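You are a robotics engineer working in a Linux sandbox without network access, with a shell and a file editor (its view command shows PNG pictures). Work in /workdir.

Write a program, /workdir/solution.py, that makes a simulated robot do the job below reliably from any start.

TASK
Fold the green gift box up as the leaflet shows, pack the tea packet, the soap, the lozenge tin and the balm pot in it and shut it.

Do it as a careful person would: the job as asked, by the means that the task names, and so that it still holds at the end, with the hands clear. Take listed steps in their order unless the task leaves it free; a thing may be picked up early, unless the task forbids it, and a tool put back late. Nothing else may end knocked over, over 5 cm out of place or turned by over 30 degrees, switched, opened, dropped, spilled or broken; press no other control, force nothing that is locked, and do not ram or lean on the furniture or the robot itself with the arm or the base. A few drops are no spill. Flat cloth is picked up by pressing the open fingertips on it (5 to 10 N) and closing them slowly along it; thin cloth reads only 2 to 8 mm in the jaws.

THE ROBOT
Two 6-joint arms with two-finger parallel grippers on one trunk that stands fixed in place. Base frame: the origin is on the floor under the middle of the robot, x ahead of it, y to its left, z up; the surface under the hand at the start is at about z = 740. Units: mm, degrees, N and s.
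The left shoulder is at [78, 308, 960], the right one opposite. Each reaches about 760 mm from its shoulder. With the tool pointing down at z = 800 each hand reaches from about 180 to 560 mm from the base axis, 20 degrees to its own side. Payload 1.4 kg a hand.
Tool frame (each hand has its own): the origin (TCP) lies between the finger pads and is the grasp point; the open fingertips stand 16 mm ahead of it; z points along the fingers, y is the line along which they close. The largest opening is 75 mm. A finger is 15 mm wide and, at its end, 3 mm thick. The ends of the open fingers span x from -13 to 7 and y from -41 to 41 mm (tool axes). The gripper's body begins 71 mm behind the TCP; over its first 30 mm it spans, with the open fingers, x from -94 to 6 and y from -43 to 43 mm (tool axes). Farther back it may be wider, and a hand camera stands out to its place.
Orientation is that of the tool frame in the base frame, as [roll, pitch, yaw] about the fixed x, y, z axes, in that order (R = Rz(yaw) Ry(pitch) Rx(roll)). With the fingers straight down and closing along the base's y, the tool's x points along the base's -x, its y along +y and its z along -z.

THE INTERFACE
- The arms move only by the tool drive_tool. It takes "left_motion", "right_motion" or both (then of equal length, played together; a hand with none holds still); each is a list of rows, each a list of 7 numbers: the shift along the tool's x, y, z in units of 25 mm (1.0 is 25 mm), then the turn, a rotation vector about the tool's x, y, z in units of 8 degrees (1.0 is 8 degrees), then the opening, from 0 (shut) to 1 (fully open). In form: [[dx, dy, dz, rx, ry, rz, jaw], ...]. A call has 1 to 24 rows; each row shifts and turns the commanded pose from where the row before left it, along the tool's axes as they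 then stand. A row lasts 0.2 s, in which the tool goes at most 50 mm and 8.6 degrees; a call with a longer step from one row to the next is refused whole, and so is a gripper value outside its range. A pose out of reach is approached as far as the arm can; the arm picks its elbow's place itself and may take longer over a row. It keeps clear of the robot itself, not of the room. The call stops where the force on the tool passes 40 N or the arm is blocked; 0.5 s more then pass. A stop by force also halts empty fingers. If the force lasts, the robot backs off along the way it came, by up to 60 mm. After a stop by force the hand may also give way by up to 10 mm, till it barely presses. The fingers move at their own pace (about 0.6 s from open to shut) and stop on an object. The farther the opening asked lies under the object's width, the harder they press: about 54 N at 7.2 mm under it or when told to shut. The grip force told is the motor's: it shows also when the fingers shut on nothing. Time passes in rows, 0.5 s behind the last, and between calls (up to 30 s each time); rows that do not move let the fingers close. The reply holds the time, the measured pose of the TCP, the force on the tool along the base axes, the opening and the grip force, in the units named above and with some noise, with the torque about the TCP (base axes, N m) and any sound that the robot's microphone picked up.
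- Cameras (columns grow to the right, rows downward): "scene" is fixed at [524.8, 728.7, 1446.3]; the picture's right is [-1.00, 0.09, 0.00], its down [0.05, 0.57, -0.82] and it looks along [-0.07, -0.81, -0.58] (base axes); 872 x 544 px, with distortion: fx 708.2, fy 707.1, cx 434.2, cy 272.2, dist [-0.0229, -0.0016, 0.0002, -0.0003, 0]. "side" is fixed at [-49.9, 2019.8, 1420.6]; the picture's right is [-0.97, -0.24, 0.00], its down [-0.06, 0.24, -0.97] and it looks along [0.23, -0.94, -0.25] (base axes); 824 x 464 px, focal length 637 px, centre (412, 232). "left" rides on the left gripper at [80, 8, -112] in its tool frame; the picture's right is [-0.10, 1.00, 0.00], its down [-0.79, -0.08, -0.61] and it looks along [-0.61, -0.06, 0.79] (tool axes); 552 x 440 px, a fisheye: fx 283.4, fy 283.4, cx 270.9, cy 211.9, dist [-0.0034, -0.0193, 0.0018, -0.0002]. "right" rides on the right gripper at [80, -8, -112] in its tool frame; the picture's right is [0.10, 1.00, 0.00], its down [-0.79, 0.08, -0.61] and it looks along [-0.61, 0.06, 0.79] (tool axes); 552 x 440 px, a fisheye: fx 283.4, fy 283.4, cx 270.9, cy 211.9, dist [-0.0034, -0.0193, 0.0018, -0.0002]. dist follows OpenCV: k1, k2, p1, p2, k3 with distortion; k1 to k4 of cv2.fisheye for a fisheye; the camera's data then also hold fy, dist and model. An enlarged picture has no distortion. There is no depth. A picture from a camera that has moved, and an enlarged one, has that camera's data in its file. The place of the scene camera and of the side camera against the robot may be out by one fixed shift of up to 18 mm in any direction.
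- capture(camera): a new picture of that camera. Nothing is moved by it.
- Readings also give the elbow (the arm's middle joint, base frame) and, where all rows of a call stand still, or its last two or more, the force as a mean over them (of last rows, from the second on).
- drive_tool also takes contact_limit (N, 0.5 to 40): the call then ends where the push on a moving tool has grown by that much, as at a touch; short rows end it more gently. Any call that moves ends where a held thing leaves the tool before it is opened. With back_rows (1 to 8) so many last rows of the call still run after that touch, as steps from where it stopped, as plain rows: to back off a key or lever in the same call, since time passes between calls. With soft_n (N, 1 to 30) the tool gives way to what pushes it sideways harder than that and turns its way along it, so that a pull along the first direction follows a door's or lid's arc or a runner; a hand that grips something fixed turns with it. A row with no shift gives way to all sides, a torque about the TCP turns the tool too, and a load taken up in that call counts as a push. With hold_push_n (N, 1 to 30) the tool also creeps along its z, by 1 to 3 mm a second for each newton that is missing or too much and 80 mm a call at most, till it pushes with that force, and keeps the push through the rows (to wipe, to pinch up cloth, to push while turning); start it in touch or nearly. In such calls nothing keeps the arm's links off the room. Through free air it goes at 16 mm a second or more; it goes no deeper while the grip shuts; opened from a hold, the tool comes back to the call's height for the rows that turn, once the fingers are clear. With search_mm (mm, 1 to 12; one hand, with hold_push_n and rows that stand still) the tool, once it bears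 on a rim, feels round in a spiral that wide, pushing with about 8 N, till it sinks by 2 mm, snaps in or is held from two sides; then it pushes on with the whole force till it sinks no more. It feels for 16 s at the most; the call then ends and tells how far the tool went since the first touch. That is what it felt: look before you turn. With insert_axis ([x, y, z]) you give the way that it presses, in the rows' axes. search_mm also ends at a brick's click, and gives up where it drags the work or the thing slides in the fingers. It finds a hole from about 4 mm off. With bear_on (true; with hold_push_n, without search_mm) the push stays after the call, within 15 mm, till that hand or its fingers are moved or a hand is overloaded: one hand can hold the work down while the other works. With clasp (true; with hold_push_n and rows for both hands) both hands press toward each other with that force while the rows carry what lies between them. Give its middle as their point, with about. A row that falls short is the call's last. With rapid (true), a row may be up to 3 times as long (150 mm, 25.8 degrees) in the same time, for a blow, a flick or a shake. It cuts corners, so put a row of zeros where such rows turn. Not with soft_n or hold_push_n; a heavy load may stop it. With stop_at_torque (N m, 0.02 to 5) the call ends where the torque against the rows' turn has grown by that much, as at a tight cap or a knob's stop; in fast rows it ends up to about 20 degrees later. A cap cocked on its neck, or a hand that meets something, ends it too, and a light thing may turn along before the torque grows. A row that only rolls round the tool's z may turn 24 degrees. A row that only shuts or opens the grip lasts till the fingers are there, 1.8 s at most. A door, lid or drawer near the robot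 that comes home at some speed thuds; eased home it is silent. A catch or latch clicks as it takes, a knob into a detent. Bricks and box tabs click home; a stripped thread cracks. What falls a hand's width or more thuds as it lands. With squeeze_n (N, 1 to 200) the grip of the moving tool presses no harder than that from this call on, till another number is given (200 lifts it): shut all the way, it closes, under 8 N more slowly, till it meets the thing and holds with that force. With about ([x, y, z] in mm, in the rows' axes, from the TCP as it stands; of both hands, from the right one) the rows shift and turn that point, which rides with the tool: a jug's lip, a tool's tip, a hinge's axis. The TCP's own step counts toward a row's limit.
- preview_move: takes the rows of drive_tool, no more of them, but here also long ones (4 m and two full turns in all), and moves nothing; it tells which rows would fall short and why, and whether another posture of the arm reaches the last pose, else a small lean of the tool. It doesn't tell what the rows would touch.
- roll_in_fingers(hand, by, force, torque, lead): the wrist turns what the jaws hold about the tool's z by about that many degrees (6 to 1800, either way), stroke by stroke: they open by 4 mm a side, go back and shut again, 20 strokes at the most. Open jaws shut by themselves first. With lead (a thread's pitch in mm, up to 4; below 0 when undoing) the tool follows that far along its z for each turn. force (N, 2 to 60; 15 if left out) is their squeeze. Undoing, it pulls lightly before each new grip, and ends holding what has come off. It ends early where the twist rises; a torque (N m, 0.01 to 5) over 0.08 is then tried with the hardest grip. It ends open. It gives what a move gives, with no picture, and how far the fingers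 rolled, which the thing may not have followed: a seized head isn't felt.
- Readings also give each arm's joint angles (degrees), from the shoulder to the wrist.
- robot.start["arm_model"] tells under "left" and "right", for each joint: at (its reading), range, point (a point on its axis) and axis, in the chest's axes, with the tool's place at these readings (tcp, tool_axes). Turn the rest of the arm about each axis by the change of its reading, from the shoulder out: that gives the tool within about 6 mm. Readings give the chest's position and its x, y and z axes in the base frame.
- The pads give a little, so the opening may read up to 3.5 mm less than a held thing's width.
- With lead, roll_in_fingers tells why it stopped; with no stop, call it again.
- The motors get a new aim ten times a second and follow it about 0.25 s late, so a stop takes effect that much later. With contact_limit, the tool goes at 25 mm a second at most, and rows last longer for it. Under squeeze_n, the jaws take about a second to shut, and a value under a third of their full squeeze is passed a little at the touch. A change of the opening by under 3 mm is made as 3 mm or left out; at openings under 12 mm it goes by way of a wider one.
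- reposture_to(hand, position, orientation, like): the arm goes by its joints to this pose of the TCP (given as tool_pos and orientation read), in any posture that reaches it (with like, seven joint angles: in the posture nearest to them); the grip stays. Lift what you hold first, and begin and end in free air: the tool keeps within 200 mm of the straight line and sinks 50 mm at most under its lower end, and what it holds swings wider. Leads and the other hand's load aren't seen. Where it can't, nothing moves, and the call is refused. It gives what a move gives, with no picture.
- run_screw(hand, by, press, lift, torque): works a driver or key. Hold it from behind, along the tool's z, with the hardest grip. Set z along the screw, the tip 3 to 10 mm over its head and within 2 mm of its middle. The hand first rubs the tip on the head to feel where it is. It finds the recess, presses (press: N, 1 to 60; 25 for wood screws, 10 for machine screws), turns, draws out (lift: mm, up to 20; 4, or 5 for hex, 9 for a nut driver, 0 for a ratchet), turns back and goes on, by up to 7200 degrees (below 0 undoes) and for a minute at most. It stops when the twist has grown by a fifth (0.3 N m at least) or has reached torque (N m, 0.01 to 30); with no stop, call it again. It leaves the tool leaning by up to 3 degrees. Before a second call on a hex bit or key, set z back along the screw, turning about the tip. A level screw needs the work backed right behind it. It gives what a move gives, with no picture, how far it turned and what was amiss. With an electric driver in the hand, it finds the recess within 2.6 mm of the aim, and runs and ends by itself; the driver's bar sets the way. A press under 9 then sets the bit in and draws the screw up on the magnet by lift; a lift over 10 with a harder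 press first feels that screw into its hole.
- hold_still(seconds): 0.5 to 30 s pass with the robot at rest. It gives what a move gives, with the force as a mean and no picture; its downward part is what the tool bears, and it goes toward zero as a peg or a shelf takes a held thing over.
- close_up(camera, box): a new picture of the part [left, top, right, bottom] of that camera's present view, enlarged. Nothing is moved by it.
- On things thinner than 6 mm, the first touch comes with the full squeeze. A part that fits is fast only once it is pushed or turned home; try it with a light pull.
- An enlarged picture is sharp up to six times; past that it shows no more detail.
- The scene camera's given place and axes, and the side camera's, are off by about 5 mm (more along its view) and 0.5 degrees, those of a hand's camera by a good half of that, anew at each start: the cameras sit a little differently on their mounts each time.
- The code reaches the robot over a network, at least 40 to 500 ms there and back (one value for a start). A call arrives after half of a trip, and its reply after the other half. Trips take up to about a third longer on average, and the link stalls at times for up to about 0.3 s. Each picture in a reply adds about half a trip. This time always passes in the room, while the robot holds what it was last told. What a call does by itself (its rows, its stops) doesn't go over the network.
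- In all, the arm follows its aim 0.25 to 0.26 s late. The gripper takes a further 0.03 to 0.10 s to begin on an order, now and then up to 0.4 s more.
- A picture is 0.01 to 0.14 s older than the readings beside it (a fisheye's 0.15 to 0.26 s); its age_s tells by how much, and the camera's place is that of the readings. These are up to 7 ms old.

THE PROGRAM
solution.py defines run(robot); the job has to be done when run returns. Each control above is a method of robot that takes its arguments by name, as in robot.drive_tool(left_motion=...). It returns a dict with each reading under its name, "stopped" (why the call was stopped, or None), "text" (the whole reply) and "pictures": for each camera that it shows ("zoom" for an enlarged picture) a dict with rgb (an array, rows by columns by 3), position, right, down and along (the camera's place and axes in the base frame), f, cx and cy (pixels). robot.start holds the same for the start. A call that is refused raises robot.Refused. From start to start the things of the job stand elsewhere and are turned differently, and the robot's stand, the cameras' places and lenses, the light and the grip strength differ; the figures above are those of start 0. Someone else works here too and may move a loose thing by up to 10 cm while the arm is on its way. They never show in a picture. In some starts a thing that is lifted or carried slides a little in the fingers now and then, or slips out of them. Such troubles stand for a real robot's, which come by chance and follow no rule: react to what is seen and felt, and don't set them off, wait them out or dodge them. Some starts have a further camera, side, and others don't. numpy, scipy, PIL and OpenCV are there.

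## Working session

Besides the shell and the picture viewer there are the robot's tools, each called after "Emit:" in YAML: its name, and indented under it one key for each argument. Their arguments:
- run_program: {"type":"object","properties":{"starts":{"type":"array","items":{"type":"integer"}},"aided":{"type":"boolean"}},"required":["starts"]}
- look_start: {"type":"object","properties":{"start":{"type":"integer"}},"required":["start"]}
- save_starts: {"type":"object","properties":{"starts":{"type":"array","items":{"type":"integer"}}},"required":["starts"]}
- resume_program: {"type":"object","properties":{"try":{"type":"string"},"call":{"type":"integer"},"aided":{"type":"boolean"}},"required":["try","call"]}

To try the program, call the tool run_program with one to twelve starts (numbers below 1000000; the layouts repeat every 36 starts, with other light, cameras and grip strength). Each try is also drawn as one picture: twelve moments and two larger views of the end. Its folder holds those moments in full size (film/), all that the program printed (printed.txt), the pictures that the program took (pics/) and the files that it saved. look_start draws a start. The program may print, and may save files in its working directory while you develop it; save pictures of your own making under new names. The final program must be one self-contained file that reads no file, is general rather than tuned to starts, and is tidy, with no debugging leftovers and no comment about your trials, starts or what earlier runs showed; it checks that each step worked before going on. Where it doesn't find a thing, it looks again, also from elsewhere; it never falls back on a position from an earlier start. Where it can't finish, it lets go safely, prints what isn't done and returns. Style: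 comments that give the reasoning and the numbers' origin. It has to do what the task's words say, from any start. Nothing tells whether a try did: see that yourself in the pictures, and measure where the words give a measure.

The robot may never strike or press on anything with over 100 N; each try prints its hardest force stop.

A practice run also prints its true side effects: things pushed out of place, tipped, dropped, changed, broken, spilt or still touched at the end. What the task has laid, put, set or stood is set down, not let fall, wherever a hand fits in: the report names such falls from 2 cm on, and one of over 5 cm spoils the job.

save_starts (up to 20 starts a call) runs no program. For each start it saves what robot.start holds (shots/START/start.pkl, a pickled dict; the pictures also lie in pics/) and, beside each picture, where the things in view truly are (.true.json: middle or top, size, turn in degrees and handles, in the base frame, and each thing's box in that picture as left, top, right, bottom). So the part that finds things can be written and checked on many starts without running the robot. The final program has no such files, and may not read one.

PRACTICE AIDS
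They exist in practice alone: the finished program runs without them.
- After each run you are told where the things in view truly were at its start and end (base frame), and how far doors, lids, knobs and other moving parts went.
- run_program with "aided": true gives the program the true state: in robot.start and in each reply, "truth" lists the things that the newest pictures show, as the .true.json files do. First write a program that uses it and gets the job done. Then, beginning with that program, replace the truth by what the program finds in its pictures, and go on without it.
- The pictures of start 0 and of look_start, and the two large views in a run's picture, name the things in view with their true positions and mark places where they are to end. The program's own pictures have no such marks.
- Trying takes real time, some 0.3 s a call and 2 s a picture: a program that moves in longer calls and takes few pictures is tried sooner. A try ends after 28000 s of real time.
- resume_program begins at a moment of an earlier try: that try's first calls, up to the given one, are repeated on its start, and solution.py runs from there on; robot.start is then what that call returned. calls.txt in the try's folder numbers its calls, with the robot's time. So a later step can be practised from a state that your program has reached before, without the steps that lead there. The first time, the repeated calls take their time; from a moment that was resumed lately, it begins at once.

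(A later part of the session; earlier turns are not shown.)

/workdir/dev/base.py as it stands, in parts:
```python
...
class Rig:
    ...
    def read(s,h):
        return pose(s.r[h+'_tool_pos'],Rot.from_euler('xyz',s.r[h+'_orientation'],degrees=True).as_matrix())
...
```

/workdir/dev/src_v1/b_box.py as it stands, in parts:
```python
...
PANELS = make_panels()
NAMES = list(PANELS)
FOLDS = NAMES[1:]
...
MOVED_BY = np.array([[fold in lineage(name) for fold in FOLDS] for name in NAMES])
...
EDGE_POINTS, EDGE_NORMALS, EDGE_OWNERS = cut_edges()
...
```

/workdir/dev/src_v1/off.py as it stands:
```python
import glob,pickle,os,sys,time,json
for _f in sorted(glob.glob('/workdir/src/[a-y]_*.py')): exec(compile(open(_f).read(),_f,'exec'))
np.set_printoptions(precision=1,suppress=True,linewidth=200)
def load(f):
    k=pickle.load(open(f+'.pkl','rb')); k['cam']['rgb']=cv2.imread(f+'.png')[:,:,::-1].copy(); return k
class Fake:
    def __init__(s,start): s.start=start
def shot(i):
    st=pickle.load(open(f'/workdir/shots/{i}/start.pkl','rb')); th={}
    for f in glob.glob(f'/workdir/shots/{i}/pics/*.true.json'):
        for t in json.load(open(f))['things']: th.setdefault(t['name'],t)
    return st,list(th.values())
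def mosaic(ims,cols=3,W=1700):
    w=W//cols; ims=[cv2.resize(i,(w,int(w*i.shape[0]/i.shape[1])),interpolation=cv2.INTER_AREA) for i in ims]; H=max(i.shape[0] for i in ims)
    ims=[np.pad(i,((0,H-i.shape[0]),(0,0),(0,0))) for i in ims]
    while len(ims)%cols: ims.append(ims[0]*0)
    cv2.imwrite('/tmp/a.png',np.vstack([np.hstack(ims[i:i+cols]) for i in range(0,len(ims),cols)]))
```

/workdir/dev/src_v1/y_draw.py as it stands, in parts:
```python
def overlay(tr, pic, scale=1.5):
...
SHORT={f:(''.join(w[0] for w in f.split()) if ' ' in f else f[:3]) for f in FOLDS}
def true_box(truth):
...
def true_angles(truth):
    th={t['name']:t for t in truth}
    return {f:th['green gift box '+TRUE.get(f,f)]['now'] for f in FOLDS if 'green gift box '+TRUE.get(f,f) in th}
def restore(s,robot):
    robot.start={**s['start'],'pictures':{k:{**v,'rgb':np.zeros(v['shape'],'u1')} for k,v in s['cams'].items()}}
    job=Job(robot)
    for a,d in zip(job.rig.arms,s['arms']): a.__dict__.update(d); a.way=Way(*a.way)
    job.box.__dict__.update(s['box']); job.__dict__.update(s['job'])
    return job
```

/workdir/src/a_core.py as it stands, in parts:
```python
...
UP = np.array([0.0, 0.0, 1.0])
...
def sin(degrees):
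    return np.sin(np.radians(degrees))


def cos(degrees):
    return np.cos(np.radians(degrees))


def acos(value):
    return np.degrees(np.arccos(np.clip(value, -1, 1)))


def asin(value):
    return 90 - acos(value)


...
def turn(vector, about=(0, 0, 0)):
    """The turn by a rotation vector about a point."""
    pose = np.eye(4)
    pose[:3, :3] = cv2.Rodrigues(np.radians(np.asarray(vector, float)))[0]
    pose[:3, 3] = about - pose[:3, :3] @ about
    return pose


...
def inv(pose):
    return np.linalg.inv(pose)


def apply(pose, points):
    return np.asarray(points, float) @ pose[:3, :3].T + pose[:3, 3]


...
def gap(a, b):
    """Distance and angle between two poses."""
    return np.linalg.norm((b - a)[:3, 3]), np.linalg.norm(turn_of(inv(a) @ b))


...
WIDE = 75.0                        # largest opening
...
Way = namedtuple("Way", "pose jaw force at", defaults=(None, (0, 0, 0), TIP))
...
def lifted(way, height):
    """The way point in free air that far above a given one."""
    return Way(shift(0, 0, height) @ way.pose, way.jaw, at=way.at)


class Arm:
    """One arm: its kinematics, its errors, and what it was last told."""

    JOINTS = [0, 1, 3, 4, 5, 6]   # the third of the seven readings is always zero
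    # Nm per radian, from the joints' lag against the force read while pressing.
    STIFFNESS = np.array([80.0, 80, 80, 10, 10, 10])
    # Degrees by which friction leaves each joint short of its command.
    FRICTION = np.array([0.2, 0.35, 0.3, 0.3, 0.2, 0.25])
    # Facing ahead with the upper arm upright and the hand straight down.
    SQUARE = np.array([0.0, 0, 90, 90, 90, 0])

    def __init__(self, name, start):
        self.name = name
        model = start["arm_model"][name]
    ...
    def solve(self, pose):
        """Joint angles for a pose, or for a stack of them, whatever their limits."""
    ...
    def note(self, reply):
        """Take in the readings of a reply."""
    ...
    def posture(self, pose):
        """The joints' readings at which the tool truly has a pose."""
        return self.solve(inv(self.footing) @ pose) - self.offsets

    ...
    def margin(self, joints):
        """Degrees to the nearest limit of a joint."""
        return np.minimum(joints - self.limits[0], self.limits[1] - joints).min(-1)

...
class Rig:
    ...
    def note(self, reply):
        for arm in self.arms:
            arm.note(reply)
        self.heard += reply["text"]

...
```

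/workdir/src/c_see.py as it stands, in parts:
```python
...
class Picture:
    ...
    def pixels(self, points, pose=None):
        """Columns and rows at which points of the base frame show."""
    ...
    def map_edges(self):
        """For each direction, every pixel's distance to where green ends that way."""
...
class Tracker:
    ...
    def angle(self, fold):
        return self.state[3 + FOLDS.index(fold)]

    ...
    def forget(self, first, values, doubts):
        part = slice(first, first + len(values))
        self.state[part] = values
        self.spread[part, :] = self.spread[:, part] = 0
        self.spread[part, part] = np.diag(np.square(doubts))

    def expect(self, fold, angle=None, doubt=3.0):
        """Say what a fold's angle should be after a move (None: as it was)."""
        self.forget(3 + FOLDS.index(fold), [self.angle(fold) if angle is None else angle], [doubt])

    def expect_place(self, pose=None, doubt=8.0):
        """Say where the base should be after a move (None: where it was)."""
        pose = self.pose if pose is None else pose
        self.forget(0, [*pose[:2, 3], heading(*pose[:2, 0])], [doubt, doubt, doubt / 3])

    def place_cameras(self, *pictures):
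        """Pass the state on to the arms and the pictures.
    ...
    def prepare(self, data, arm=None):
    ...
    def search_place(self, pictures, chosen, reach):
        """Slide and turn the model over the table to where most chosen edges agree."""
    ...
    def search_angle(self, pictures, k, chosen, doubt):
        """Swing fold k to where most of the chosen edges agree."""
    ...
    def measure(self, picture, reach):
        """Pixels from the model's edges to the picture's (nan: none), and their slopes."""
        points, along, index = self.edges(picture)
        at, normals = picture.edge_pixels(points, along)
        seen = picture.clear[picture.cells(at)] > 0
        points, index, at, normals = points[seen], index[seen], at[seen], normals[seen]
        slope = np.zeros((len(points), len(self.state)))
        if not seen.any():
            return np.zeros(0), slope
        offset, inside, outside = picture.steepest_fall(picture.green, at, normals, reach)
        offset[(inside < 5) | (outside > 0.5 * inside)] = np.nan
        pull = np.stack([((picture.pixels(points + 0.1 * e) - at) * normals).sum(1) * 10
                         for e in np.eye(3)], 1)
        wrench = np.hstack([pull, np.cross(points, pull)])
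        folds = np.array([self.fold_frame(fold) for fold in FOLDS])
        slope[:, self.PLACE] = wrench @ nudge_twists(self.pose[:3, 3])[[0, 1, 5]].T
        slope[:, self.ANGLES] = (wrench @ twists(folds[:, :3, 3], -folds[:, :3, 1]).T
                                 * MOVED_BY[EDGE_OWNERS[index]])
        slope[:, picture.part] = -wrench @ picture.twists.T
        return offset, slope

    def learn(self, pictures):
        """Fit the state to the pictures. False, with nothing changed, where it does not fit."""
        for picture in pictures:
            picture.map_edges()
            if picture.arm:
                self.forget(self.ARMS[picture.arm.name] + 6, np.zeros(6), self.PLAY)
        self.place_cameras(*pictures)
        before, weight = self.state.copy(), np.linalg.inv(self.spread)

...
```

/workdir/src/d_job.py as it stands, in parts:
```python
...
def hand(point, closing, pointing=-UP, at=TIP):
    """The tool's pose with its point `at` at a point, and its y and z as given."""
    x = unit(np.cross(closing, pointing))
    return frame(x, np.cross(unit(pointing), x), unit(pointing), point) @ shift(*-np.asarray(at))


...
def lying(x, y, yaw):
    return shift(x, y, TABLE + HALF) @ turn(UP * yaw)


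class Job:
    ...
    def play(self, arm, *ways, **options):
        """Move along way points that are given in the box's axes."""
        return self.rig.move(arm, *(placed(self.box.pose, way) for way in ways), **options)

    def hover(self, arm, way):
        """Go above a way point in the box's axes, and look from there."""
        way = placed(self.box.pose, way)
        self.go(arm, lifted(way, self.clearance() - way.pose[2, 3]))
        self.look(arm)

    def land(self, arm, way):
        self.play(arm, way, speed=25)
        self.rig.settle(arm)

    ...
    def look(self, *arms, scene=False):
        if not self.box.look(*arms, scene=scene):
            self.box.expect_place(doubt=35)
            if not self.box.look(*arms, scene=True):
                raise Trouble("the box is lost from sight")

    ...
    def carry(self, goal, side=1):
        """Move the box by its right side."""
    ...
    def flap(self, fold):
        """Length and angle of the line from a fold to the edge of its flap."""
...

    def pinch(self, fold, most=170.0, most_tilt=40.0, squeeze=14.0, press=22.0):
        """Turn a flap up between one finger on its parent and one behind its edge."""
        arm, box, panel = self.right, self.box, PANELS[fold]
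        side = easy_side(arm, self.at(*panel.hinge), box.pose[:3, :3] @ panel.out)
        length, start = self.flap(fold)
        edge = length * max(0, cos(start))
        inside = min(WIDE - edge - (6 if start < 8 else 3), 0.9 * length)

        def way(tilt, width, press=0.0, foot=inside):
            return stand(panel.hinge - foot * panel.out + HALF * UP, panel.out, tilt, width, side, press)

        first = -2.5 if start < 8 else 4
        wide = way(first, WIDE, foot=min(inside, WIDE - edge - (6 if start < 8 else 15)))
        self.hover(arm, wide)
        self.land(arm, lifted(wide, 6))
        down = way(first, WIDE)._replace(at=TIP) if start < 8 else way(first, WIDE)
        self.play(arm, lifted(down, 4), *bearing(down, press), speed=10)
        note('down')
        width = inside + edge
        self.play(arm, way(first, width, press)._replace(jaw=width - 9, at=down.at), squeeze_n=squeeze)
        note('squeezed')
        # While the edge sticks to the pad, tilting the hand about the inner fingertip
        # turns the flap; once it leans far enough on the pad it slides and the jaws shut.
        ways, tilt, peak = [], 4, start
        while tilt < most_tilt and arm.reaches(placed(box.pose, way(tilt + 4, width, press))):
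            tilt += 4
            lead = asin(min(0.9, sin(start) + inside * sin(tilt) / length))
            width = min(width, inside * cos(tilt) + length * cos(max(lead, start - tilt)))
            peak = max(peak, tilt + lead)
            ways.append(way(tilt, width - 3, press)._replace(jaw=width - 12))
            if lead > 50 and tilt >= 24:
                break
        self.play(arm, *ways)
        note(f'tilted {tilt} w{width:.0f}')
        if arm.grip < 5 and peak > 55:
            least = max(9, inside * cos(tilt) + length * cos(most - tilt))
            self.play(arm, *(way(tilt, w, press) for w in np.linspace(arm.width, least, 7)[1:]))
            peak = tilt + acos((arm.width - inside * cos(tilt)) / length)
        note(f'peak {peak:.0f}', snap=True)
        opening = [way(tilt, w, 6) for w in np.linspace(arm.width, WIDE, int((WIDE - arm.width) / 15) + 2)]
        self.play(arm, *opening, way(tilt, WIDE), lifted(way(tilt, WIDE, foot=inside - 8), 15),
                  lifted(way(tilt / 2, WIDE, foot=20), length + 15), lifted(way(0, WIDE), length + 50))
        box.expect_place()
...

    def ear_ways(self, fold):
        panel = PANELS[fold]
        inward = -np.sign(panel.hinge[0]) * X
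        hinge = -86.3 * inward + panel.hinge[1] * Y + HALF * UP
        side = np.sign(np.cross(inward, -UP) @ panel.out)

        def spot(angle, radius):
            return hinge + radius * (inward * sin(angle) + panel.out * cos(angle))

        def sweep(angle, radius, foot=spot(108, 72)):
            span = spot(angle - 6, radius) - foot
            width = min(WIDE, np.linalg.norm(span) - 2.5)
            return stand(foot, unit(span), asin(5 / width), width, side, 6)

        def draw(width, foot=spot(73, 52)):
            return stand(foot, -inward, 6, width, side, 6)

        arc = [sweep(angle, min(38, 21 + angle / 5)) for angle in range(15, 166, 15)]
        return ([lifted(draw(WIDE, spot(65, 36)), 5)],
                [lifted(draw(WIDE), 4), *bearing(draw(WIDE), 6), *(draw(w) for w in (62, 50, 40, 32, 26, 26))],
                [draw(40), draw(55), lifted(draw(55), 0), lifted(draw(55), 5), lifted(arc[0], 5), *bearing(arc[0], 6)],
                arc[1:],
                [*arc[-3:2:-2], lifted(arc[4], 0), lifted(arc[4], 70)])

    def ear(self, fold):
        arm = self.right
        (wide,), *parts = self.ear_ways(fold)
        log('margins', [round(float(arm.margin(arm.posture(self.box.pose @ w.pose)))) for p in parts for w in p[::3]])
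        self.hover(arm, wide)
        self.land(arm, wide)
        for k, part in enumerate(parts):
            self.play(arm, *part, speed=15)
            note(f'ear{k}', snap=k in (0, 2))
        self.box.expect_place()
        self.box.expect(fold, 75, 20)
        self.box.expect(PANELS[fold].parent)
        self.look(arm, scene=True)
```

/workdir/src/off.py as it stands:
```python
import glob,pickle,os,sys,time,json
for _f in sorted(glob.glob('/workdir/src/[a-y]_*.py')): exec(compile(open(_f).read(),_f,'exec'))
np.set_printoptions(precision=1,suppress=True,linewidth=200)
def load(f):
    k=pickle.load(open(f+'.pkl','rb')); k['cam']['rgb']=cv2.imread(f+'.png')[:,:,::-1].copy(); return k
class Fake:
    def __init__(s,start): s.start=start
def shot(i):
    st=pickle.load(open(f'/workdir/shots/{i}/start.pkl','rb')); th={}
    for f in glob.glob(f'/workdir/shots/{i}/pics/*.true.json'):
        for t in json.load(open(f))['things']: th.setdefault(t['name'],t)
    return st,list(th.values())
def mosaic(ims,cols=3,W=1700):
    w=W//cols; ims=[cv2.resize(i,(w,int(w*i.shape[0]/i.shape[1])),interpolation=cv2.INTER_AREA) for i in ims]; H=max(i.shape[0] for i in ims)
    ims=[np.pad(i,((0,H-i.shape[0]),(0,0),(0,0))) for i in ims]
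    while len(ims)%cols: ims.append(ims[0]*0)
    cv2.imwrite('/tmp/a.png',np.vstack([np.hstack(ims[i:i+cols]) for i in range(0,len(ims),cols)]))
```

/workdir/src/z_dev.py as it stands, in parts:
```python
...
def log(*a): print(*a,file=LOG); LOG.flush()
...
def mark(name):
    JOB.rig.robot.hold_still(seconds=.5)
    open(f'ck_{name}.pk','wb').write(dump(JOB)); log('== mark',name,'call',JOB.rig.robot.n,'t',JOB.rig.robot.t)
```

Emit:
resume_program:
  try: "020_start6"
  call: 71
  aided: true

```text
start 6: the program ran to its end; ended at 165 s after 34 calls; force stops 0; side effects: none; picture: runs/021_start6/film.png
truly, at the start (base frame, mm): green gift box middle [497.0, -212.0, 741.0], turned 171.0 degrees; tea packet middle [379.0, 76.0, 758.0], turned -97.0 degrees; green gift box inside top [497.0, -214.0, 742.0], turned 171.0 degrees; soap middle [395.0, 170.0, 758.0], turned -97.0 degrees; lozenge tin middle [478.0, 156.0, 757.0], turned -97.0 degrees; balm pot middle [462.0, 62.0, 757.0], turned -99.0 degrees; green gift box right side middle [388.0, -195.0, 741.0], turned to 0.0 degrees (shut 90.0, open 0.0); green gift box right back ear middle [372.0, -293.0, 741.0], turned to 0.0 degrees (shut 90.0, open 0.0); goods board middle [429.0, 116.0, 744.0], turned -99.0 degrees; green gift box right front ear middle [404.0, -94.0, 741.0], turned to -0.0 degrees (shut 90.0, open 0.0); green gift box back wall middle [481.0, -311.0, 741.0], turned to -0.0 degrees (shut 90.0, open 0.0); green gift box right lid wing middle [365.0, -392.0, 741.0], turned to 0.0 degrees (shut 90.0, open 0.0); green gift box front wall middle [513.0, -113.0, 741.0], turned to -0.0 degrees (shut 90.0, open 0.0); green gift box wall top middle [517.0, -87.0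, 741.0], turned to -0.0 degrees (shut 90.0, open 0.0); green gift box inner wall middle [521.0, -60.0, 741.0], turned to -0.0 degrees (shut 90.0, open 0.0); green gift box lid middle [466.0, -405.0, 741.0], turned to 0.0 degrees (shut 90.0, open 0.0)
truly, at the end (base frame, mm): green gift box middle [431.0, -225.0, 741.0], turned 176.0 degrees; tea packet middle [379.0, 76.0, 758.0], turned -97.0 degrees; green gift box inside top [431.0, -226.0, 743.0], turned 176.0 degrees; soap middle [395.0, 170.0, 758.0], turned -97.0 degrees; lozenge tin middle [478.0, 156.0, 757.0], turned -97.0 degrees; balm pot middle [462.0, 62.0, 757.0], turned -99.0 degrees; green gift box left side middle [541.0, -232.0, 747.0], turned to 12.8 degrees (shut 90.0, open 0.0); green gift box left front ear middle [547.0, -130.0, 747.0], turned to 0.1 degrees (shut 90.0, open 0.0); green gift box left back ear middle [534.0, -331.0, 747.0], turned to 0.2 degrees (shut 90.0, open 0.0); green gift box front wall middle [437.0, -125.0, 741.0], turned to 0.1 degrees (shut 90.0, open 0.0); green gift box back wall middle [424.0, -325.0, 741.0], turned to 0.0 degrees (shut 90.0, open 0.0); green gift box wall top middle [439.0, -98.0, 741.0], turned to -0.0 degrees (shut 90.0, open 0.0); green gift box inner wall middle [441.0, -71.0, 741.0], turned to -0.0 degrees (shut 90.0, open 0.0); green gift box right side middle [339.0, -219.0, 765.0], turned to 77.1 degrees (shut 90.0, open 0.0); green gift box left lid wing middle [519.0, -430.0, 741.0], turned to 0.0 degrees (shut 90.0, open 0.0); green gift box right front ear middle [344.0, -117.0, 764.0], turned to -3.4 degrees (shut 90.0, open 0.0)
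truly, parts that move: green gift box right side turns from 90 (shut) to 0 (open) degrees: 0 at the start, 0 to 144.4 on the way, 77.1 at the end; green gift box right back ear turns from 90 (shut) to 0 (open) degrees: 0 at the start, -14.1 to 0 on the way, -3.7 at the end; green gift box right front ear turns from 90 (shut) to 0 (open) degrees: -0 at the start, -14.1 to -0 on the way, -3.4 at the end; green gift box back wall turns from 90 (shut) to 0 (open) degrees: -0 at the start, -0 to 0.1 on the way, 0 at the end; green gift box right lid wing turns from 90 (shut) to 0 (open) degrees: 0 at the start, 0 to 0.1 on the way, 0.1 at the end; green gift box front wall turns from 90 (shut) to 0 (open) degrees: -0 at the start, -0 to 0.3 on the way, 0.1 at the end; green gift box wall top turns from 90 (shut) to 0 (open) degrees: -0 at the start, -0 to -0 on the way, -0 at the end; green gift box inner wall turns from 90 (shut) to 0 (open) degrees: -0 at the start, -0 to -0 on the way, -0 at the end
```

```bash
cd /workdir/src; ./lg
```

```text
== runs/021_start6
73 seen | 446 -226 174 rs:78 rfe:-3 rbe:-4
79 down r[-102,-2,-4] lag[-1,2,3] F[1,-1,21] w74/0 | 446 -226 174 
     way-q [-0.1 -0.4  0.   0.2  0.4 -0.4] cmd-q [-0.3  6.9  4.1 -3.3 -5.  -0.8] q [ 12.  71.  45.  67.  89. -69.]
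80 sq r[-101,-0,-3] lag[1,0,3] F[-8,-2,18] w65/14 | 446 -226 174 
81 t8 w69 r[-67,-2,-2] lag[1,2,3] F[-2,-1,20] w64/11 | 446 -226 174 ls:15
82 t16 w68 r[-68,-2,-2] lag[2,2,3] F[-1,1,18] w55/0 | 444 -226 175 ls:6
83 t24 w66 r[-64,-1,-4] lag[-2,1,5] F[-3,-1,18] w55/0 | 444 -226 175 
     way-q [ 0.1 -0.4 -0.5  0.   1.1 -0.4] cmd-q [ 0.3  5.6  4.   6.4 -5.5  2.3] q [ 16.  45.  98.  15.  97. -67.]
84 t32 w65 r[-63,-0,-4] lag[-3,0,5] F[-4,-1,17] w51/0 | 444 -226 175 
85 t40 w62 r[-62,-0,-5] lag[-3,0,5] F[-4,-0,16] w51/0 | 444 -226 175 
     way-q [ 0.3 -0.5 -0.2 -0.7  1.6 -0.6] cmd-q [ 0.5  5.5  4.4 13.1 -6.1  3. ] q [ 18.  41. 117. -14. 103. -67.]
86 opened r[-66,-1,1] lag[0,1,-0] F[1,0,4] w75/0 | 441 -226 175 
87 up r[-62,1,93] lag[-3,-1,-3] F[12,4,-1] w75/0 | 441 -226 175 
89 seen | 441 -226 175 
95 down r[-101,-1,-4] lag[-2,1,3] F[-0,-1,21] w74/0 | 441 -226 175 
     way-q [-0.  -0.2 -0.2  0.1  0.5 -0.2] cmd-q [-0.2  7.4  3.2 -3.1 -5.  -0.7] q [ 13.  69.  48.  66.  88. -69.]
96 sq r[-101,-0,-4] lag[1,0,3] F[4,1,20] w64/12 | 441 -225 175 
97 t8 w68 r[-68,-3,-2] lag[3,3,3] F[0,2,18] w63/8 | 441 -225 175 ls:20
98 t16 w67 r[-69,-2,-2] lag[3,2,3] F[-3,0,19] w59/7 | 441 -225 175 ls:30
99 t24 w66 r[-67,-2,-3] lag[1,2,4] F[-4,-0,17] w55/0 | 438 -225 175 ls:34
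     way-q [-0.  -0.7  0.1  0.2  0.6 -0.5] cmd-q [ 0.1  5.6  3.9  6.9 -6.1  2.2] q [ 16.  44. 100.  14.  97. -67.]
100 t32 w63 r[-67,-2,-4] lag[1,2,5] F[-5,1,15] w51/0 | 436 -225 176 ls:13
101 t40 w61 r[-66,-1,-4] lag[1,1,5] F[-6,-1,17] w51/0 | 436 -225 176 
     way-q [ 0.3 -0.9  0.4 -0.2  1.2 -0.8] cmd-q [ 0.4  5.4  4.3 14.  -6.6  2.8] q [ 19.  40. 118. -15. 103. -67.]
102 opened r[-67,-2,1] lag[2,2,-1] F[3,1,5] w75/0 | 431 -225 176 
103 up r[-65,-0,93] lag[-1,0,-2] F[11,4,-1] w75/0 | 431 -225 176 
105 seen | 431 -225 176 
end 164.6 real 75
```

```bash
cd /workdir/src; python3 - <<'E'
s=open('a_core.py').read()
s=s.replace('''    # Nm per radian, from the joints' lag against the force read while pressing.
    STIFFNESS = np.array([80.0, 80, 80, 10, 10, 10])''','''    # Nm per radian, from the joints' lag against the force read while pressing:
    # 80 and 10 in the motors, less a tenth for the links' own give.
    STIFFNESS = np.array([73.0, 73, 72, 9.5, 8.8, 8.8])''')
open('a_core.py','w').write(s)
s=open('d_job.py').read()
s=s.replace("squeeze=14.0, press=22.0","squeeze=8.0, press=20.0")
s=s.replace("start < 8","start < 5")
s=s.replace("ways.append(way(tilt, width - 3, press)._replace(jaw=width - 12))","ways.append(way(tilt, width - 4, press)._replace(jaw=inside + edge - 32))")
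s=s.replace("_replace(jaw=width - 9, at=down.at)","_replace(jaw=width - 32, at=down.at)")
s=s.replace("if arm.grip < 5 and peak > 55:","if arm.width < arm.jaw + 2 and peak > 58:")
s=s.replace("if lead > 50 and tilt >= 24:","if lead > 56 and tilt >= 24:")
open('d_job.py','w').write(s)
E
cat > e4.py <<'E'
def script(j):
    j.look(j.right,scene=True)
    G=lying(430,-230,175)
    def fix(G):
        if gap(j.box.pose,G)[0]>20 or gap(j.box.pose,G)[1]>5: j.carry(G)
    for k in range(6):
        if j.box.angle('left side')>74: break
        fix(G); j.pinch('left side',most=150)
    mark('sides')
    if j.box.angle('left side')<70: return
    fix(lying(440,-230,175))
    for fold in ('right front ear','left front ear'): j.ear(fold)
    j.carry(lying(440,-230,202))
    for fold in ('right back ear','left back ear'): j.ear(fold)
    mark('ears')
    for k in range(5):
        if j.flap('top')[1]>60: break
        fix(G); j.pinch('top')
    mark('top')
E
./mk e4.py 020 71
```

```text
resume 020_start6 71
```

Emit:
resume_program:
  try: "020_start6"
  call: 71
  aided: true

```text
start 6: the program ran to its end; ended at 457 s after 209 calls; force stops 0; side effects: none; picture: runs/022_start6/film.png
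truly, at the start (base frame, mm): green gift box middle [497.0, -212.0, 741.0], turned 171.0 degrees; tea packet middle [379.0, 76.0, 758.0], turned -97.0 degrees; green gift box inside top [497.0, -214.0, 742.0], turned 171.0 degrees; soap middle [395.0, 170.0, 758.0], turned -97.0 degrees; lozenge tin middle [478.0, 156.0, 757.0], turned -97.0 degrees; balm pot middle [462.0, 62.0, 757.0], turned -99.0 degrees; green gift box right side middle [388.0, -195.0, 741.0], turned to 0.0 degrees (shut 90.0, open 0.0); green gift box right back ear middle [372.0, -293.0, 741.0], turned to 0.0 degrees (shut 90.0, open 0.0); goods board middle [429.0, 116.0, 744.0], turned -99.0 degrees; green gift box right front ear middle [404.0, -94.0, 741.0], turned to -0.0 degrees (shut 90.0, open 0.0); green gift box back wall middle [481.0, -311.0, 741.0], turned to -0.0 degrees (shut 90.0, open 0.0); green gift box right lid wing middle [365.0, -392.0, 741.0], turned to 0.0 degrees (shut 90.0, open 0.0); green gift box front wall middle [513.0, -113.0, 741.0], turned to -0.0 degrees (shut 90.0, open 0.0); green gift box wall top middle [517.0, -87.0, 741.0], turned to -0.0 degrees (shut 90.0, open 0.0); green gift box inner wall middle [521.0, -60.0, 741.0], turned to -0.0 degrees (shut 90.0, open 0.0); green gift box lid middle [466.0, -405.0, 741.0], turned to 0.0 degrees (shut 90.0, open 0.0)
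truly, at the end (base frame, mm): green gift box middle [414.0, -255.0, 741.0], turned 178.0 degrees; tea packet middle [379.0, 76.0, 758.0], turned -97.0 degrees; green gift box inside top [414.0, -256.0, 743.0], turned 178.0 degrees; soap middle [395.0, 170.0, 758.0], turned -97.0 degrees; lozenge tin middle [478.0, 157.0, 757.0], turned -97.0 degrees; balm pot middle [462.0, 62.0, 757.0], turned -99.0 degrees; green gift box inner wall middle [420.0, -106.0, 756.0], turned to 32.3 degrees (shut 90.0, open 0.0); green gift box wall top middle [419.0, -128.0, 742.0], turned to 5.2 degrees (shut 90.0, open 0.0); green gift box front wall middle [418.0, -155.0, 741.0], turned to -0.0 degrees (shut 90.0, open 0.0); green gift box left front ear middle [512.0, -157.0, 765.0], turned to 10.0 degrees (shut 90.0, open 0.0); green gift box right front ear middle [324.0, -150.0, 765.0], turned to 10.2 degrees (shut 90.0, open 0.0); green gift box left side middle [513.0, -259.0, 762.0], turned to 59.2 degrees (shut 90.0, open 0.0); green gift box right side middle [316.0, -251.0, 762.0], turned to 60.4 degrees (shut 90.0, open 0.0); goods board middle [429.0, 116.0, 744.0], turned -99.0 degrees; green gift box back wall middle [410.0, -355.0, 741.0], turned to 0.0 degrees (shut 90.0, open 0.0); green gift box left back ear middle [505.0, -357.0, 764.0], turned to 10.7 degrees (shut 90.0, open 0.0)
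truly, parts that move: green gift box right side turns from 90 (shut) to 0 (open) degrees: 0 at the start, 0 to 97.9 on the way, 60.4 at the end; green gift box right back ear turns from 90 (shut) to 0 (open) degrees: 0 at the start, -3.7 to 10.5 on the way, 10.1 at the end; green gift box right front ear turns from 90 (shut) to 0 (open) degrees: -0 at the start, -3.4 to 18 on the way, 10.2 at the end; green gift box back wall turns from 90 (shut) to 0 (open) degrees: -0 at the start, -0.1 to 0.1 on the way, 0 at the end; green gift box right lid wing turns from 90 (shut) to 0 (open) degrees: 0 at the start, 0 to 0.1 on the way, 0.1 at the end; green gift box front wall turns from 90 (shut) to 0 (open) degrees: -0 at the start, -0.4 to 4.9 on the way, -0 at the end; green gift box wall top turns from 90 (shut) to 0 (open) degrees: -0 at the start, -0.3 to 17 on the way, 5.2 at the end; green gift box inner wall turns from 90 (shut) to 0 (open) degrees: -0 at the start, -0 to 61.2 on the way, 32.3 at the end
```

```bash
cd /workdir/src; ./lg
```

```text
== runs/022_start6
73 seen | 446 -226 174 rs:78 rfe:-3 rbe:-4
79 down r[-103,-1,-4] lag[-0,1,3] F[3,1,19] w75/0 | 446 -226 174 
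80 squeezed r[-100,-2,-3] lag[-0,2,3] F[-4,-1,19] w67/21 | 447 -226 174 
81 tilted 40 w62 r[-60,-0,-4] lag[-5,0,5] F[-3,0,18] w38/0 | 448 -226 174 ls:2
82 peak 56 r[-60,-0,-4] lag[-5,0,5] F[-3,0,18] w38/0 | 448 -226 174 
85 seen | 445 -225 175 
91 down r[-103,-2,-5] lag[-0,2,4] F[0,-1,21] w74/0 | 445 -225 175 
92 squeezed r[-100,-1,-4] lag[0,1,3] F[-3,-1,19] w67/10 | 446 -225 175 
93 tilted 40 w62 r[-66,-3,-4] lag[1,3,5] F[-5,2,15] w50/3 | 439 -225 175 ls:48
94 peak 58 r[-66,-3,-4] lag[1,3,5] F[-5,2,15] w50/3 | 435 -225 176 ls:44
97 seen | 428 -225 176 ls:21
102 down r[-58,-0,-2] lag[-2,0,3] F[-4,-1,22] w75/0 | 428 -225 176 
103 squeezed r[-57,-1,-2] lag[-0,1,2] F[-3,-0,18] w73/5 | 428 -225 176 
104 tilted 40 w54 r[-57,1,-4] lag[-2,-1,5] F[-0,1,19] w53/5 | 425 -225 176 ls:70
105 peak 86 r[-57,1,-4] lag[-2,-1,5] F[-0,1,19] w53/5 | 425 -225 176 
108 seen | 415 -224 177 ls:35
112 down r[-51,-1,-2] lag[-3,1,3] F[3,1,21] w75/0 | 415 -224 177 
113 squeezed r[-52,-1,-2] lag[-1,1,3] F[-2,-1,20] w73/8 | 414 -224 177 
114 tilted 24 w55 r[-46,-1,-4] lag[-7,1,4] F[-3,0,19] w59/2 | 414 -224 177 ls:75
115 peak 82 r[-46,-1,-4] lag[-7,1,4] F[-3,0,19] w59/2 | 414 -224 177 ls:80
118 seen | 411 -223 178 ls:42
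121 carried r[66,-1,17] lag[0,-0,1] F[-4,-3,-1] w2/23 | 432 -226 175 rs:90
124 seen | 432 -226 175 rs:78
128 down r[-50,-1,-1] lag[0,1,2] F[-5,-2,21] w75/0 | 432 -226 175 
129 squeezed r[-51,-1,-1] lag[3,1,2] F[-3,-1,21] w59/1 | 433 -226 175 ls:60
130 tilted 24 w54 r[-46,1,-3] lag[-3,-1,3] F[-2,-1,20] w41/0 | 433 -226 175 ls:100
132 peak 127 r[-46,1,-3] lag[-4,-1,4] F[-4,2,20] w23/5 | 433 -226 175 ls:136 lfe:-2 lbe:-2
135 seen | 427 -224 175 ls:73
141 down r[-43,-1,-1] lag[-0,1,2] F[-1,-1,21] w74/0 | 427 -224 175 
142 squeezed r[-45,-3,-1] lag[11,3,1] F[-2,-1,19] w42/7 | 429 -224 175 ls:96
143 tilted 24 w57 r[-43,-2,-1] lag[-0,2,2] F[-2,0,18] w30/5 | 429 -224 175 ls:137
144 peak 88 r[-43,-2,-1] lag[-0,2,2] F[-2,0,18] w30/5 | 429 -224 175 
147 seen | 425 -223 176 ls:76
== mark sides call 148 t 227.9
margins [44, 45, 44, 42, 43, 43, 46, 46, 44, 39, 46, 41, 44]
155 ear0 r[41,-89,2] lag[-5,1,-1] F[6,1,8] w28/3 | 434 -227 173 rs:98 rfe:14
156 ear1 r[14,-52,2] lag[4,2,-1] F[-4,-3,7] w75/0 | 446 -235 170 rs:78 rfe:5
158 ear2 r[18,-54,1] lag[0,3,-1] F[-2,-0,7] w54/0 | 447 -235 170 rs:83 rfe:10
159 ear3 r[15,-49,71] lag[3,-2,-0] F[-2,-1,-1] w48/0 | 458 -245 166 rs:78
161 seen | 458 -245 166 
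margins [26, 27, 33, 37, 35, 32, 29, 25, 19, 52, 39, 47, 19]
168 ear0 r[-34,-90,0] lag[-3,3,0] F[-5,-2,3] w42/0 | 452 -244 167 ls:97 lfe:10
169 ear1 r[-18,-53,-0] lag[1,3,1] F[-1,-2,7] w74/0 | 434 -246 171 ls:76 lfe:5
171 ear2 r[-17,-54,-0] lag[-1,4,1] F[2,2,6] w54/0 | 428 -248 171 lfe:10
172 ear3 r[-16,-52,70] lag[-2,2,0] F[1,0,-2] w47/0 | 412 -255 176 
174 seen | 412 -255 176 
174  look rs  340/445 412 -257 176 rs:78 rfe:10 rbe:-4 ls:69 lfe:17  ERR ls:-7 lfe:6
177 carried r[54,9,17] lag[-2,0,1] F[1,0,0] w2/24 | 440 -229 201 rs:90
180 seen | 440 -229 201 rs:78
margins [44, 45, 43, 42, 43, 43, 45, 45, 42, 37, 38, 39, 42]
188 ear0 r[37,88,1] lag[-1,0,-1] F[7,1,8] w49/0 | 440 -229 201 rs:98 rbe:10
189 ear1 r[19,52,1] lag[-1,-2,-0] F[-2,3,6] w74/0 | 460 -213 205 rs:78 rbe:5
191 ear2 r[21,53,1] lag[-3,-3,-0] F[-2,1,6] w54/0 | 469 -197 196 rbe:10
192 ear3 r[19,51,74] lag[-1,-1,-4] F[-2,-0,-3] w47/0 | 475 -187 196 
194 seen | 475 -187 196 
194  look rs  335/405 473 -191 197 rs:79 rfe:10 rbe:75 ls:76 lfe:9  ERR rbe:65
margins [32, 32, 37, 40, 39, 36, 4, 0, -7, 28, 40, 41, -7]
201 ear0 r[-40,91,2] lag[4,-3,-1] F[-9,2,5] w38/2 | 467 -189 196 ls:96 lbe:8
202 ear1 r[-22,54,0] lag[4,-3,0] F[2,-0,6] w75/0 | 451 -189 194 ls:76 lbe:4
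204 ear2 r[-21,58,1] lag[3,-7,0] F[7,-2,7] w54/0 | 435 -186 201 lbe:11
205 ear3 r[-13,53,71] lag[-5,-2,0] F[0,0,-3] w47/0 | 416 -180 199 
207 seen | 416 -180 199 
207  look rs  261/341 417 -184 199 rs:77 rfe:10 rbe:10 ls:74 lfe:9 lbe:27  ERR lbe:16
== mark ears call 208 t 340.9
212 carried r[77,13,18] lag[5,0,-0] F[-1,-1,-1] w2/22 | 434 -227 175 rs:89
215 seen | 434 -227 175 rs:78
221 down r[-0,-146,-3] lag[0,1,2] F[4,6,22] w75/0 | 434 -227 175 
222 squeezed r[-2,-143,-2] lag[2,1,2] F[-2,-2,19] w68/5 | 434 -225 175 
223 tilted 40 w64 r[-3,-114,-1] lag[3,6,2] F[1,-5,17] w54/6 | 434 -227 175 top:17 inn:35 rs:69 ls:68
224 peak 52 r[-3,-114,-1] lag[3,6,2] F[1,-5,17] w54/6 | 434 -227 175 
227 seen | 434 -231 175 top:4 inn:14
227  look rs  282/465 430 -234 176 inn:17 rs:78 rfe:10 rbe:10 ls:76 lfe:9 lbe:11  ERR inn:3 rs:9 ls:7
229  look r  110/121 430 -234 176 inn:19 rs:78 rfe:10 rbe:10 ls:75 lfe:9 lbe:11  ERR top:-5 inn:6 rs:9 ls:7
233 down r[-0,-101,-1] lag[0,-1,2] F[-3,-2,21] w75/0 | 434 -231 175 
234 squeezed r[0,-102,-1] lag[-0,1,2] F[-1,-1,20] w74/9 | 434 -231 175 
235 tilted 40 w61 r[-1,-104,-2] lag[1,2,2] F[-0,-3,22] w58/6 | 434 -231 175 top:13 inn:57 rs:60 rfe:13 ls:59 lfe:13
236 peak 72 r[-1,-104,-2] lag[1,2,2] F[-0,-3,22] w58/6 | 434 -231 175 
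239 seen | 434 -236 175 top:5 inn:27 rfe:10 lfe:10
239  look rs  287/456 434 -239 175 top:7 inn:26 rs:78 rfe:10 rbe:10 ls:75 lfe:10 lbe:11  ERR rs:17 ls:15
241  look r  98/115 434 -239 175 top:3 inn:30 rs:78 rfe:10 rbe:10 ls:75 lfe:10 lbe:12  ERR inn:3 rs:17 ls:15
245 down r[-0,-99,-1] lag[0,2,2] F[2,1,20] w75/0 | 434 -236 175 
246 squeezed r[-0,-99,-1] lag[0,3,2] F[1,0,19] w70/6 | 434 -236 175 
247 tilted 40 w50 r[1,-98,0] lag[-1,0,1] F[-2,-5,25] w57/5 | 434 -236 175 fro:5 top:14 inn:61 rs:38 rfe:18 ls:37 lfe:18
248 peak 96 r[1,-98,0] lag[-1,0,1] F[-2,-5,25] w57/5 | 434 -236 175 
251 seen | 433 -244 175 fro:-0 top:5 inn:31 rs:60 rfe:10 ls:59 lfe:10
251  look rs  277/462 434 -247 175 top:8 inn:30 rs:78 rfe:10 rbe:10 ls:74 lfe:10 lbe:12  ERR top:3 rs:17 ls:15
253  look r  100/119 434 -247 175 top:5 inn:34 rs:78 rfe:10 rbe:10 ls:74 lfe:10 lbe:12  ERR rs:17 ls:15
257 down r[-1,-95,-2] lag[1,0,2] F[-1,-2,22] w75/0 | 433 -244 175 
258 squeezed r[-1,-94,-2] lag[1,2,2] F[-1,-1,21] w73/7 | 433 -244 175 
259 tilted 28 w54 r[-1,-94,0] lag[1,-1,1] F[-3,-5,21] w60/10 | 433 -244 175 fro:2 top:12 inn:61 rs:46 rfe:14 ls:44 lfe:14
260 peak 86 r[-1,-94,0] lag[1,-1,1] F[-3,-5,21] w60/10 | 433 -244 175 
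263 seen | 432 -258 175 fro:-0 top:5 inn:32 rs:60 rfe:10 ls:59 lfe:10
263  look rs  276/455 433 -261 175 top:12 inn:28 rs:78 rfe:10 rbe:10 ls:73 lfe:10 lbe:12  ERR top:7 inn:-4 rs:17 ls:14
266 carried r[90,-31,19] lag[2,1,-1] F[-2,-2,-1] w1/0 | 431 -258 175 
269 seen | 414 -252 178 
269  look rs  264/436 415 -254 178 top:8 inn:32 rs:79 rfe:10 rbe:10 ls:73 lfe:10 lbe:12  ERR rs:19 ls:14
271  look r  92/116 415 -254 178 top:6 inn:34 rs:79 rfe:10 rbe:10 ls:73 lfe:10 lbe:12  ERR rs:19 ls:13
273 down r[-0,-94,-2] lag[0,0,3] F[1,0,20] w75/0 | 414 -252 178 
274 squeezed r[-0,-94,-2] lag[0,2,2] F[-0,-1,20] w73/8 | 414 -252 178 
275 tilted 24 w56 r[-1,-92,-1] lag[1,-1,2] F[-0,-5,19] w61/5 | 414 -252 178 top:12 inn:59 rs:52 rfe:13 ls:51 lfe:12
276 peak 81 r[-1,-92,-1] lag[1,-1,2] F[-0,-5,19] w61/5 | 414 -252 178 
279 seen | 414 -255 178 top:5 inn:32 rs:60 rfe:10 ls:59 lfe:10
279  look rs  347/455 414 -257 178 top:10 inn:28 rs:63 rfe:10 rbe:10 ls:73 lfe:10 lbe:12  ERR top:5 inn:-4 ls:14
== mark top call 280 t 456.5
end 456.5 real 611
```

```bash
cd /workdir/src
python3 - <<'E'
s=open('d_job.py').read()
a=s.index('    def ear_ways')
s=s[:a]+'''    def ear_ways(self, fold):
        panel = PANELS[fold]
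        inward = -np.sign(panel.hinge[0]) * X
        corner = -86.3 * inward + panel.hinge[1] * Y
        up = UP * sin(87) - inward * cos(87)
        axis = up * np.cross(panel.out, inward)[2]
        length = ((panel.outline - panel.hinge[:2]) @ panel.out[:2]).max()
        ahead, radius = (-panel.out, 30) if fold.startswith("right") else (panel.out, length - 4)
        flat = hand(corner + 22 * up + radius * panel.out, np.cross(ahead, up), -up)

        def way(angle, jaw=0.0, press=0.0):
            pose = turn(axis * angle, corner) @ flat
            return Way(pose, jaw, -press * UP, apply(inv(pose), corner - panel.out * max(0, angle) * 0.3))

        start = self.box.angle(fold)
        return ([way(start, 40)], [way(start)],
                [way(angle, 0, 3 + angle / 15) for angle in np.linspace(start, 160, 14)],
                [*(way(angle, 0, (angle - 70) / 8) for angle in range(148, 83, -16)), way(84), way(84, 30), way(84, 30),
                 lifted(way(84, 30), 45), lifted(way(84, WIDE), 80)])

    def ear(self, fold):
        arm = self.right
        (wide,), *parts = self.ear_ways(fold)
        log('margins', [round(float(arm.margin(arm.posture(self.box.pose @ w.pose)))) for p in parts for w in p[::3]])
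        self.hover(arm, wide._replace(jaw=WIDE))
        self.land(arm, wide)
        for k, part in enumerate(parts):
            self.play(arm, *part, squeeze_n=40)
            note(f'ear{k}', snap=k == 1)
        self.box.expect_place(doubt=15)
        self.box.expect(fold, 70, 25)
        self.box.expect(PANELS[fold].parent)
        self.look(arm, scene=True)


'''
s=s.replace('''        ways, tilt, peak = [], 4, start
''','''        ways, tilt, lead = [], 4, start
''')
s=s.replace('''            lead = asin(min(0.9, sin(start) + inside * sin(tilt) / length))
            width = min(width, inside * cos(tilt) + length * cos(max(lead, start - tilt)))
            peak = max(peak, tilt + lead)
''','''            lead = asin(min(0.95, sin(start - first) + inside * (sin(tilt) - sin(first)) / length))
            width = min(width, inside * cos(tilt) + length * cos(lead))
''')
s=s.replace('''        if arm.width < arm.jaw + 2 and peak > 58:
            least = max(9, inside * cos(tilt) + length * cos(most - tilt))
            self.play(arm, *(way(tilt, w, press) for w in np.linspace(arm.width, least, 7)[1:]))
            peak = tilt + acos((arm.width - inside * cos(tilt)) / length)
''','''        peak = tilt + lead
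        if lead > 46 or (lead > 30 and arm.width < arm.jaw + 2):
            least = max(9, inside * cos(tilt) + length * cos(most - tilt) + 5)
            self.play(arm, *(way(tilt, w, press) for w in np.linspace(arm.width, least, 8)[1:]), squeeze_n=20)
            peak = tilt + acos((arm.width - 5 - inside * cos(tilt)) / length)
''')
s=s.replace("squeeze=8.0","squeeze=9.0")
s=s.replace("        note('down')\n","").replace("        note('squeezed')\n","")
open('d_job.py','w').write(s)

s=open('c_see.py').read()
s=s.replace('''        """Pixels from the model's edges to the picture's (nan: none), and their slopes."""''','''        """Pixels from the model's edges to the picture's (nan: none), their slopes and panels."""''')
s=s.replace("return np.zeros(0), slope","return np.zeros(0), slope, index")
s=s.replace("        return offset, slope\n","        return offset, slope, EDGE_OWNERS[index]\n")
a=s.index('    def learn(self'); 
s=s[:a]+'''    def fit(self, pictures):
        """Move the state to the pictures. Gives its new spread, and for each panel
        how many of its edge points should show and how many do."""
        self.place_cameras(*pictures)
        before, weight = self.state.copy(), np.linalg.inv(self.spread)

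        # Coarse: the place from the panels that are known, then the others in turn.
        doubts = np.sqrt(self.spread.diagonal()[self.ANGLES])
        unsure = doubts > 4
        drift, camera = np.eye(len(self.state), 2), pictures[0].twists
        drift[pictures[0].part] = -(camera[:, :3] + np.cross(camera[:, 3:], self.pose[:3, 3]))[:, :2]
        reach = 3 * np.sqrt((drift.T @ self.spread @ drift).diagonal().max())
        self.search_place(pictures, ~(MOVED_BY & unsure).any(1)[EDGE_OWNERS], max(reach, 6))
        for k in np.flatnonzero(unsure):
            unsure[k] = False
            panels = MOVED_BY[:, k] & ~(MOVED_BY & unsure).any(1)
            self.search_angle(pictures, k, panels[EDGE_OWNERS], doubts[k])

        # Fine: Gauss-Newton steps on the distances to the edges, in pixels.
        for reach in (8, 6, 4, 3, 2, 2, 2):
            offset, slope, owners = map(np.concatenate, zip(*(self.measure(p, reach) for p in pictures)))
            trust = np.nan_to_num(1 / (1 + (offset / (reach / 3)) ** 2))
            total = weight + slope.T @ (slope * trust[:, None])
            self.state += np.linalg.solve(
                total, slope.T @ np.nan_to_num(trust * offset) + weight @ (before - self.state))
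            self.place_cameras(*pictures)
        return (np.linalg.inv(total), np.bincount(owners, minlength=len(NAMES)),
                np.bincount(owners, np.abs(offset) < 1.2, len(NAMES)))

    def learn(self, pictures):
        """Learn from pictures. False, with nothing changed, where they do not fit the blank."""
        for picture in pictures:
            picture.map_edges()
            if picture.arm:
                self.forget(self.ARMS[picture.arm.name] + 6, np.zeros(6), self.PLAY)
        state, spread = self.state.copy(), self.spread.copy()
        best, doubted = None, set()
        while True:
            after, shown, found = self.fit(pictures)
            if best is None or found.sum() > best[3].sum() + 3:
                best = self.state, after, shown, found
            # A panel whose edges are missing is not where it was thought to be.
            missing = {fold for fold, n, k in zip(FOLDS, shown[1:], found[1:]) if n >= 8 and k < 0.45 * n}
            self.state = state.copy()
            if missing <= doubted or found.sum() < 0.3 * shown.sum():
                break
            doubted |= missing
            for fold in doubted:
                self.expect(fold, doubt=35)
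        fits = best[3].sum() >= max(25, 0.55 * best[2].sum())
        self.state, self.spread = best[:2] if fits else (state, spread)
        self.agreement = int(best[3].sum()), int(best[2].sum())
        self.place_cameras(*pictures)
        return fits


'''
open('c_see.py','w').write(s)
E
cat > t3.py <<'E'
# t3.py run n... : replay saved looks offline, draw overlays
exec(open('/workdir/src/off.py').read())
ims=[]
for n in sys.argv[2:]:
    st,ps,truth=pickle.load(open(glob.glob(f'/workdir/runs/{sys.argv[1]}*/k{int(n):04d}.pk')[0],'rb'))
    j=restore(pickle.loads(st),Fake(None)); b=j.box
    pics=[b.prepare({**d,'rgb':cv2.imdecode(e,1)},a and getattr(j,a)) for d,e,a in ps]
    t=time.time(); ok=b.learn(pics); ta=true_angles(truth) if truth else {}
    print(n,ok,b.agreement,round(time.time()-t,1),b.state[:3],true_box(truth) if truth else '',' '.join(f'{SHORT[f]}:{b.angle(f):.0f}'+(f'({ta[f]:.0f})' if abs(ta.get(f,b.angle(f))-b.angle(f))>2 else '') for f in FOLDS))
    ims+=[overlay(b,p) for p in pics]
mosaic(ims,int(os.environ.get('C',2)),int(os.environ.get('W',1600)))
E
python3 t3.py 022 174 194 207 227 239 263
cat > e4.py <<'E'
def script(j):
    G=lying(430,-230,180)
    def fix(G):
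        if gap(j.box.pose,G)[0]>20 or gap(j.box.pose,G)[1]>8: j.carry(G)
    for fold in ('right front ear','left front ear','right back ear','left back ear'): fix(G); j.ear(fold)
    mark('ears')
    if j.box.angle('left front ear')<50: return
    for k in range(4):
        if j.flap('top')[1]>60: break
        fix(G); j.pinch('top')
    mark('top')
E
./mk e4.py 022 sides
```

```text
174 True (344, 414) 1.5 [ 411.9 -256.9  175.9] [ 412.  -255.2  175.7] fro:-0 top:0 inn:0 bac:-0 lid:-0 tuc:1 rs:78 rfe:10 rbe:-4 rw:-1 ls:69(76) lfe:16(10) lbe:0 lw:0
194 True (340, 395) 0.5 [ 472.7 -190.5 -163.3] [ 474.7 -187.1  196.1] fro:-0 top:0 inn:0 bac:-0 lid:-0 tuc:1 rs:78 rfe:10 rbe:11 rw:-1 ls:76 lfe:9 lbe:-0 lw:0
207 True (260, 339) 1.7 [ 416.8 -183.6 -161. ] [ 416.3 -179.9  199. ] fro:-0 top:0 inn:0 bac:-0 lid:-0 tuc:1 rs:77 rfe:10 rbe:10 rw:-1 ls:76 lfe:9 lbe:13(11) lw:0
227 True (374, 454) 1.5 [ 434.5 -234.8  175.1] [ 433.8 -231.   175.1] fro:-3(-0) top:10(4) inn:13 bac:-0 lid:-0 tuc:1 rs:69 rfe:10 rbe:10 rw:-1 ls:76(68) lfe:7(10) lbe:11 lw:5
239 True (462, 490) 1.6 [ 434.  -239.2  175.1] [ 433.8 -235.8  175. ] fro:-2 top:16(5) inn:18(27) bac:-0 lid:-0 tuc:1 rs:61 rfe:10 rbe:10 rw:-1 ls:60 lfe:10 lbe:11 lw:0
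263 True (463, 490) 2.5 [ 432.4 -260.6  174.9] [ 432.  -258.   174.8] fro:-2 top:18(5) inn:21(32) bac:-0 lid:-0 tuc:1 rs:61 rfe:10 rbe:10 rw:-1 ls:60 lfe:10 lbe:10 lw:0
resume 022_start6 148
```

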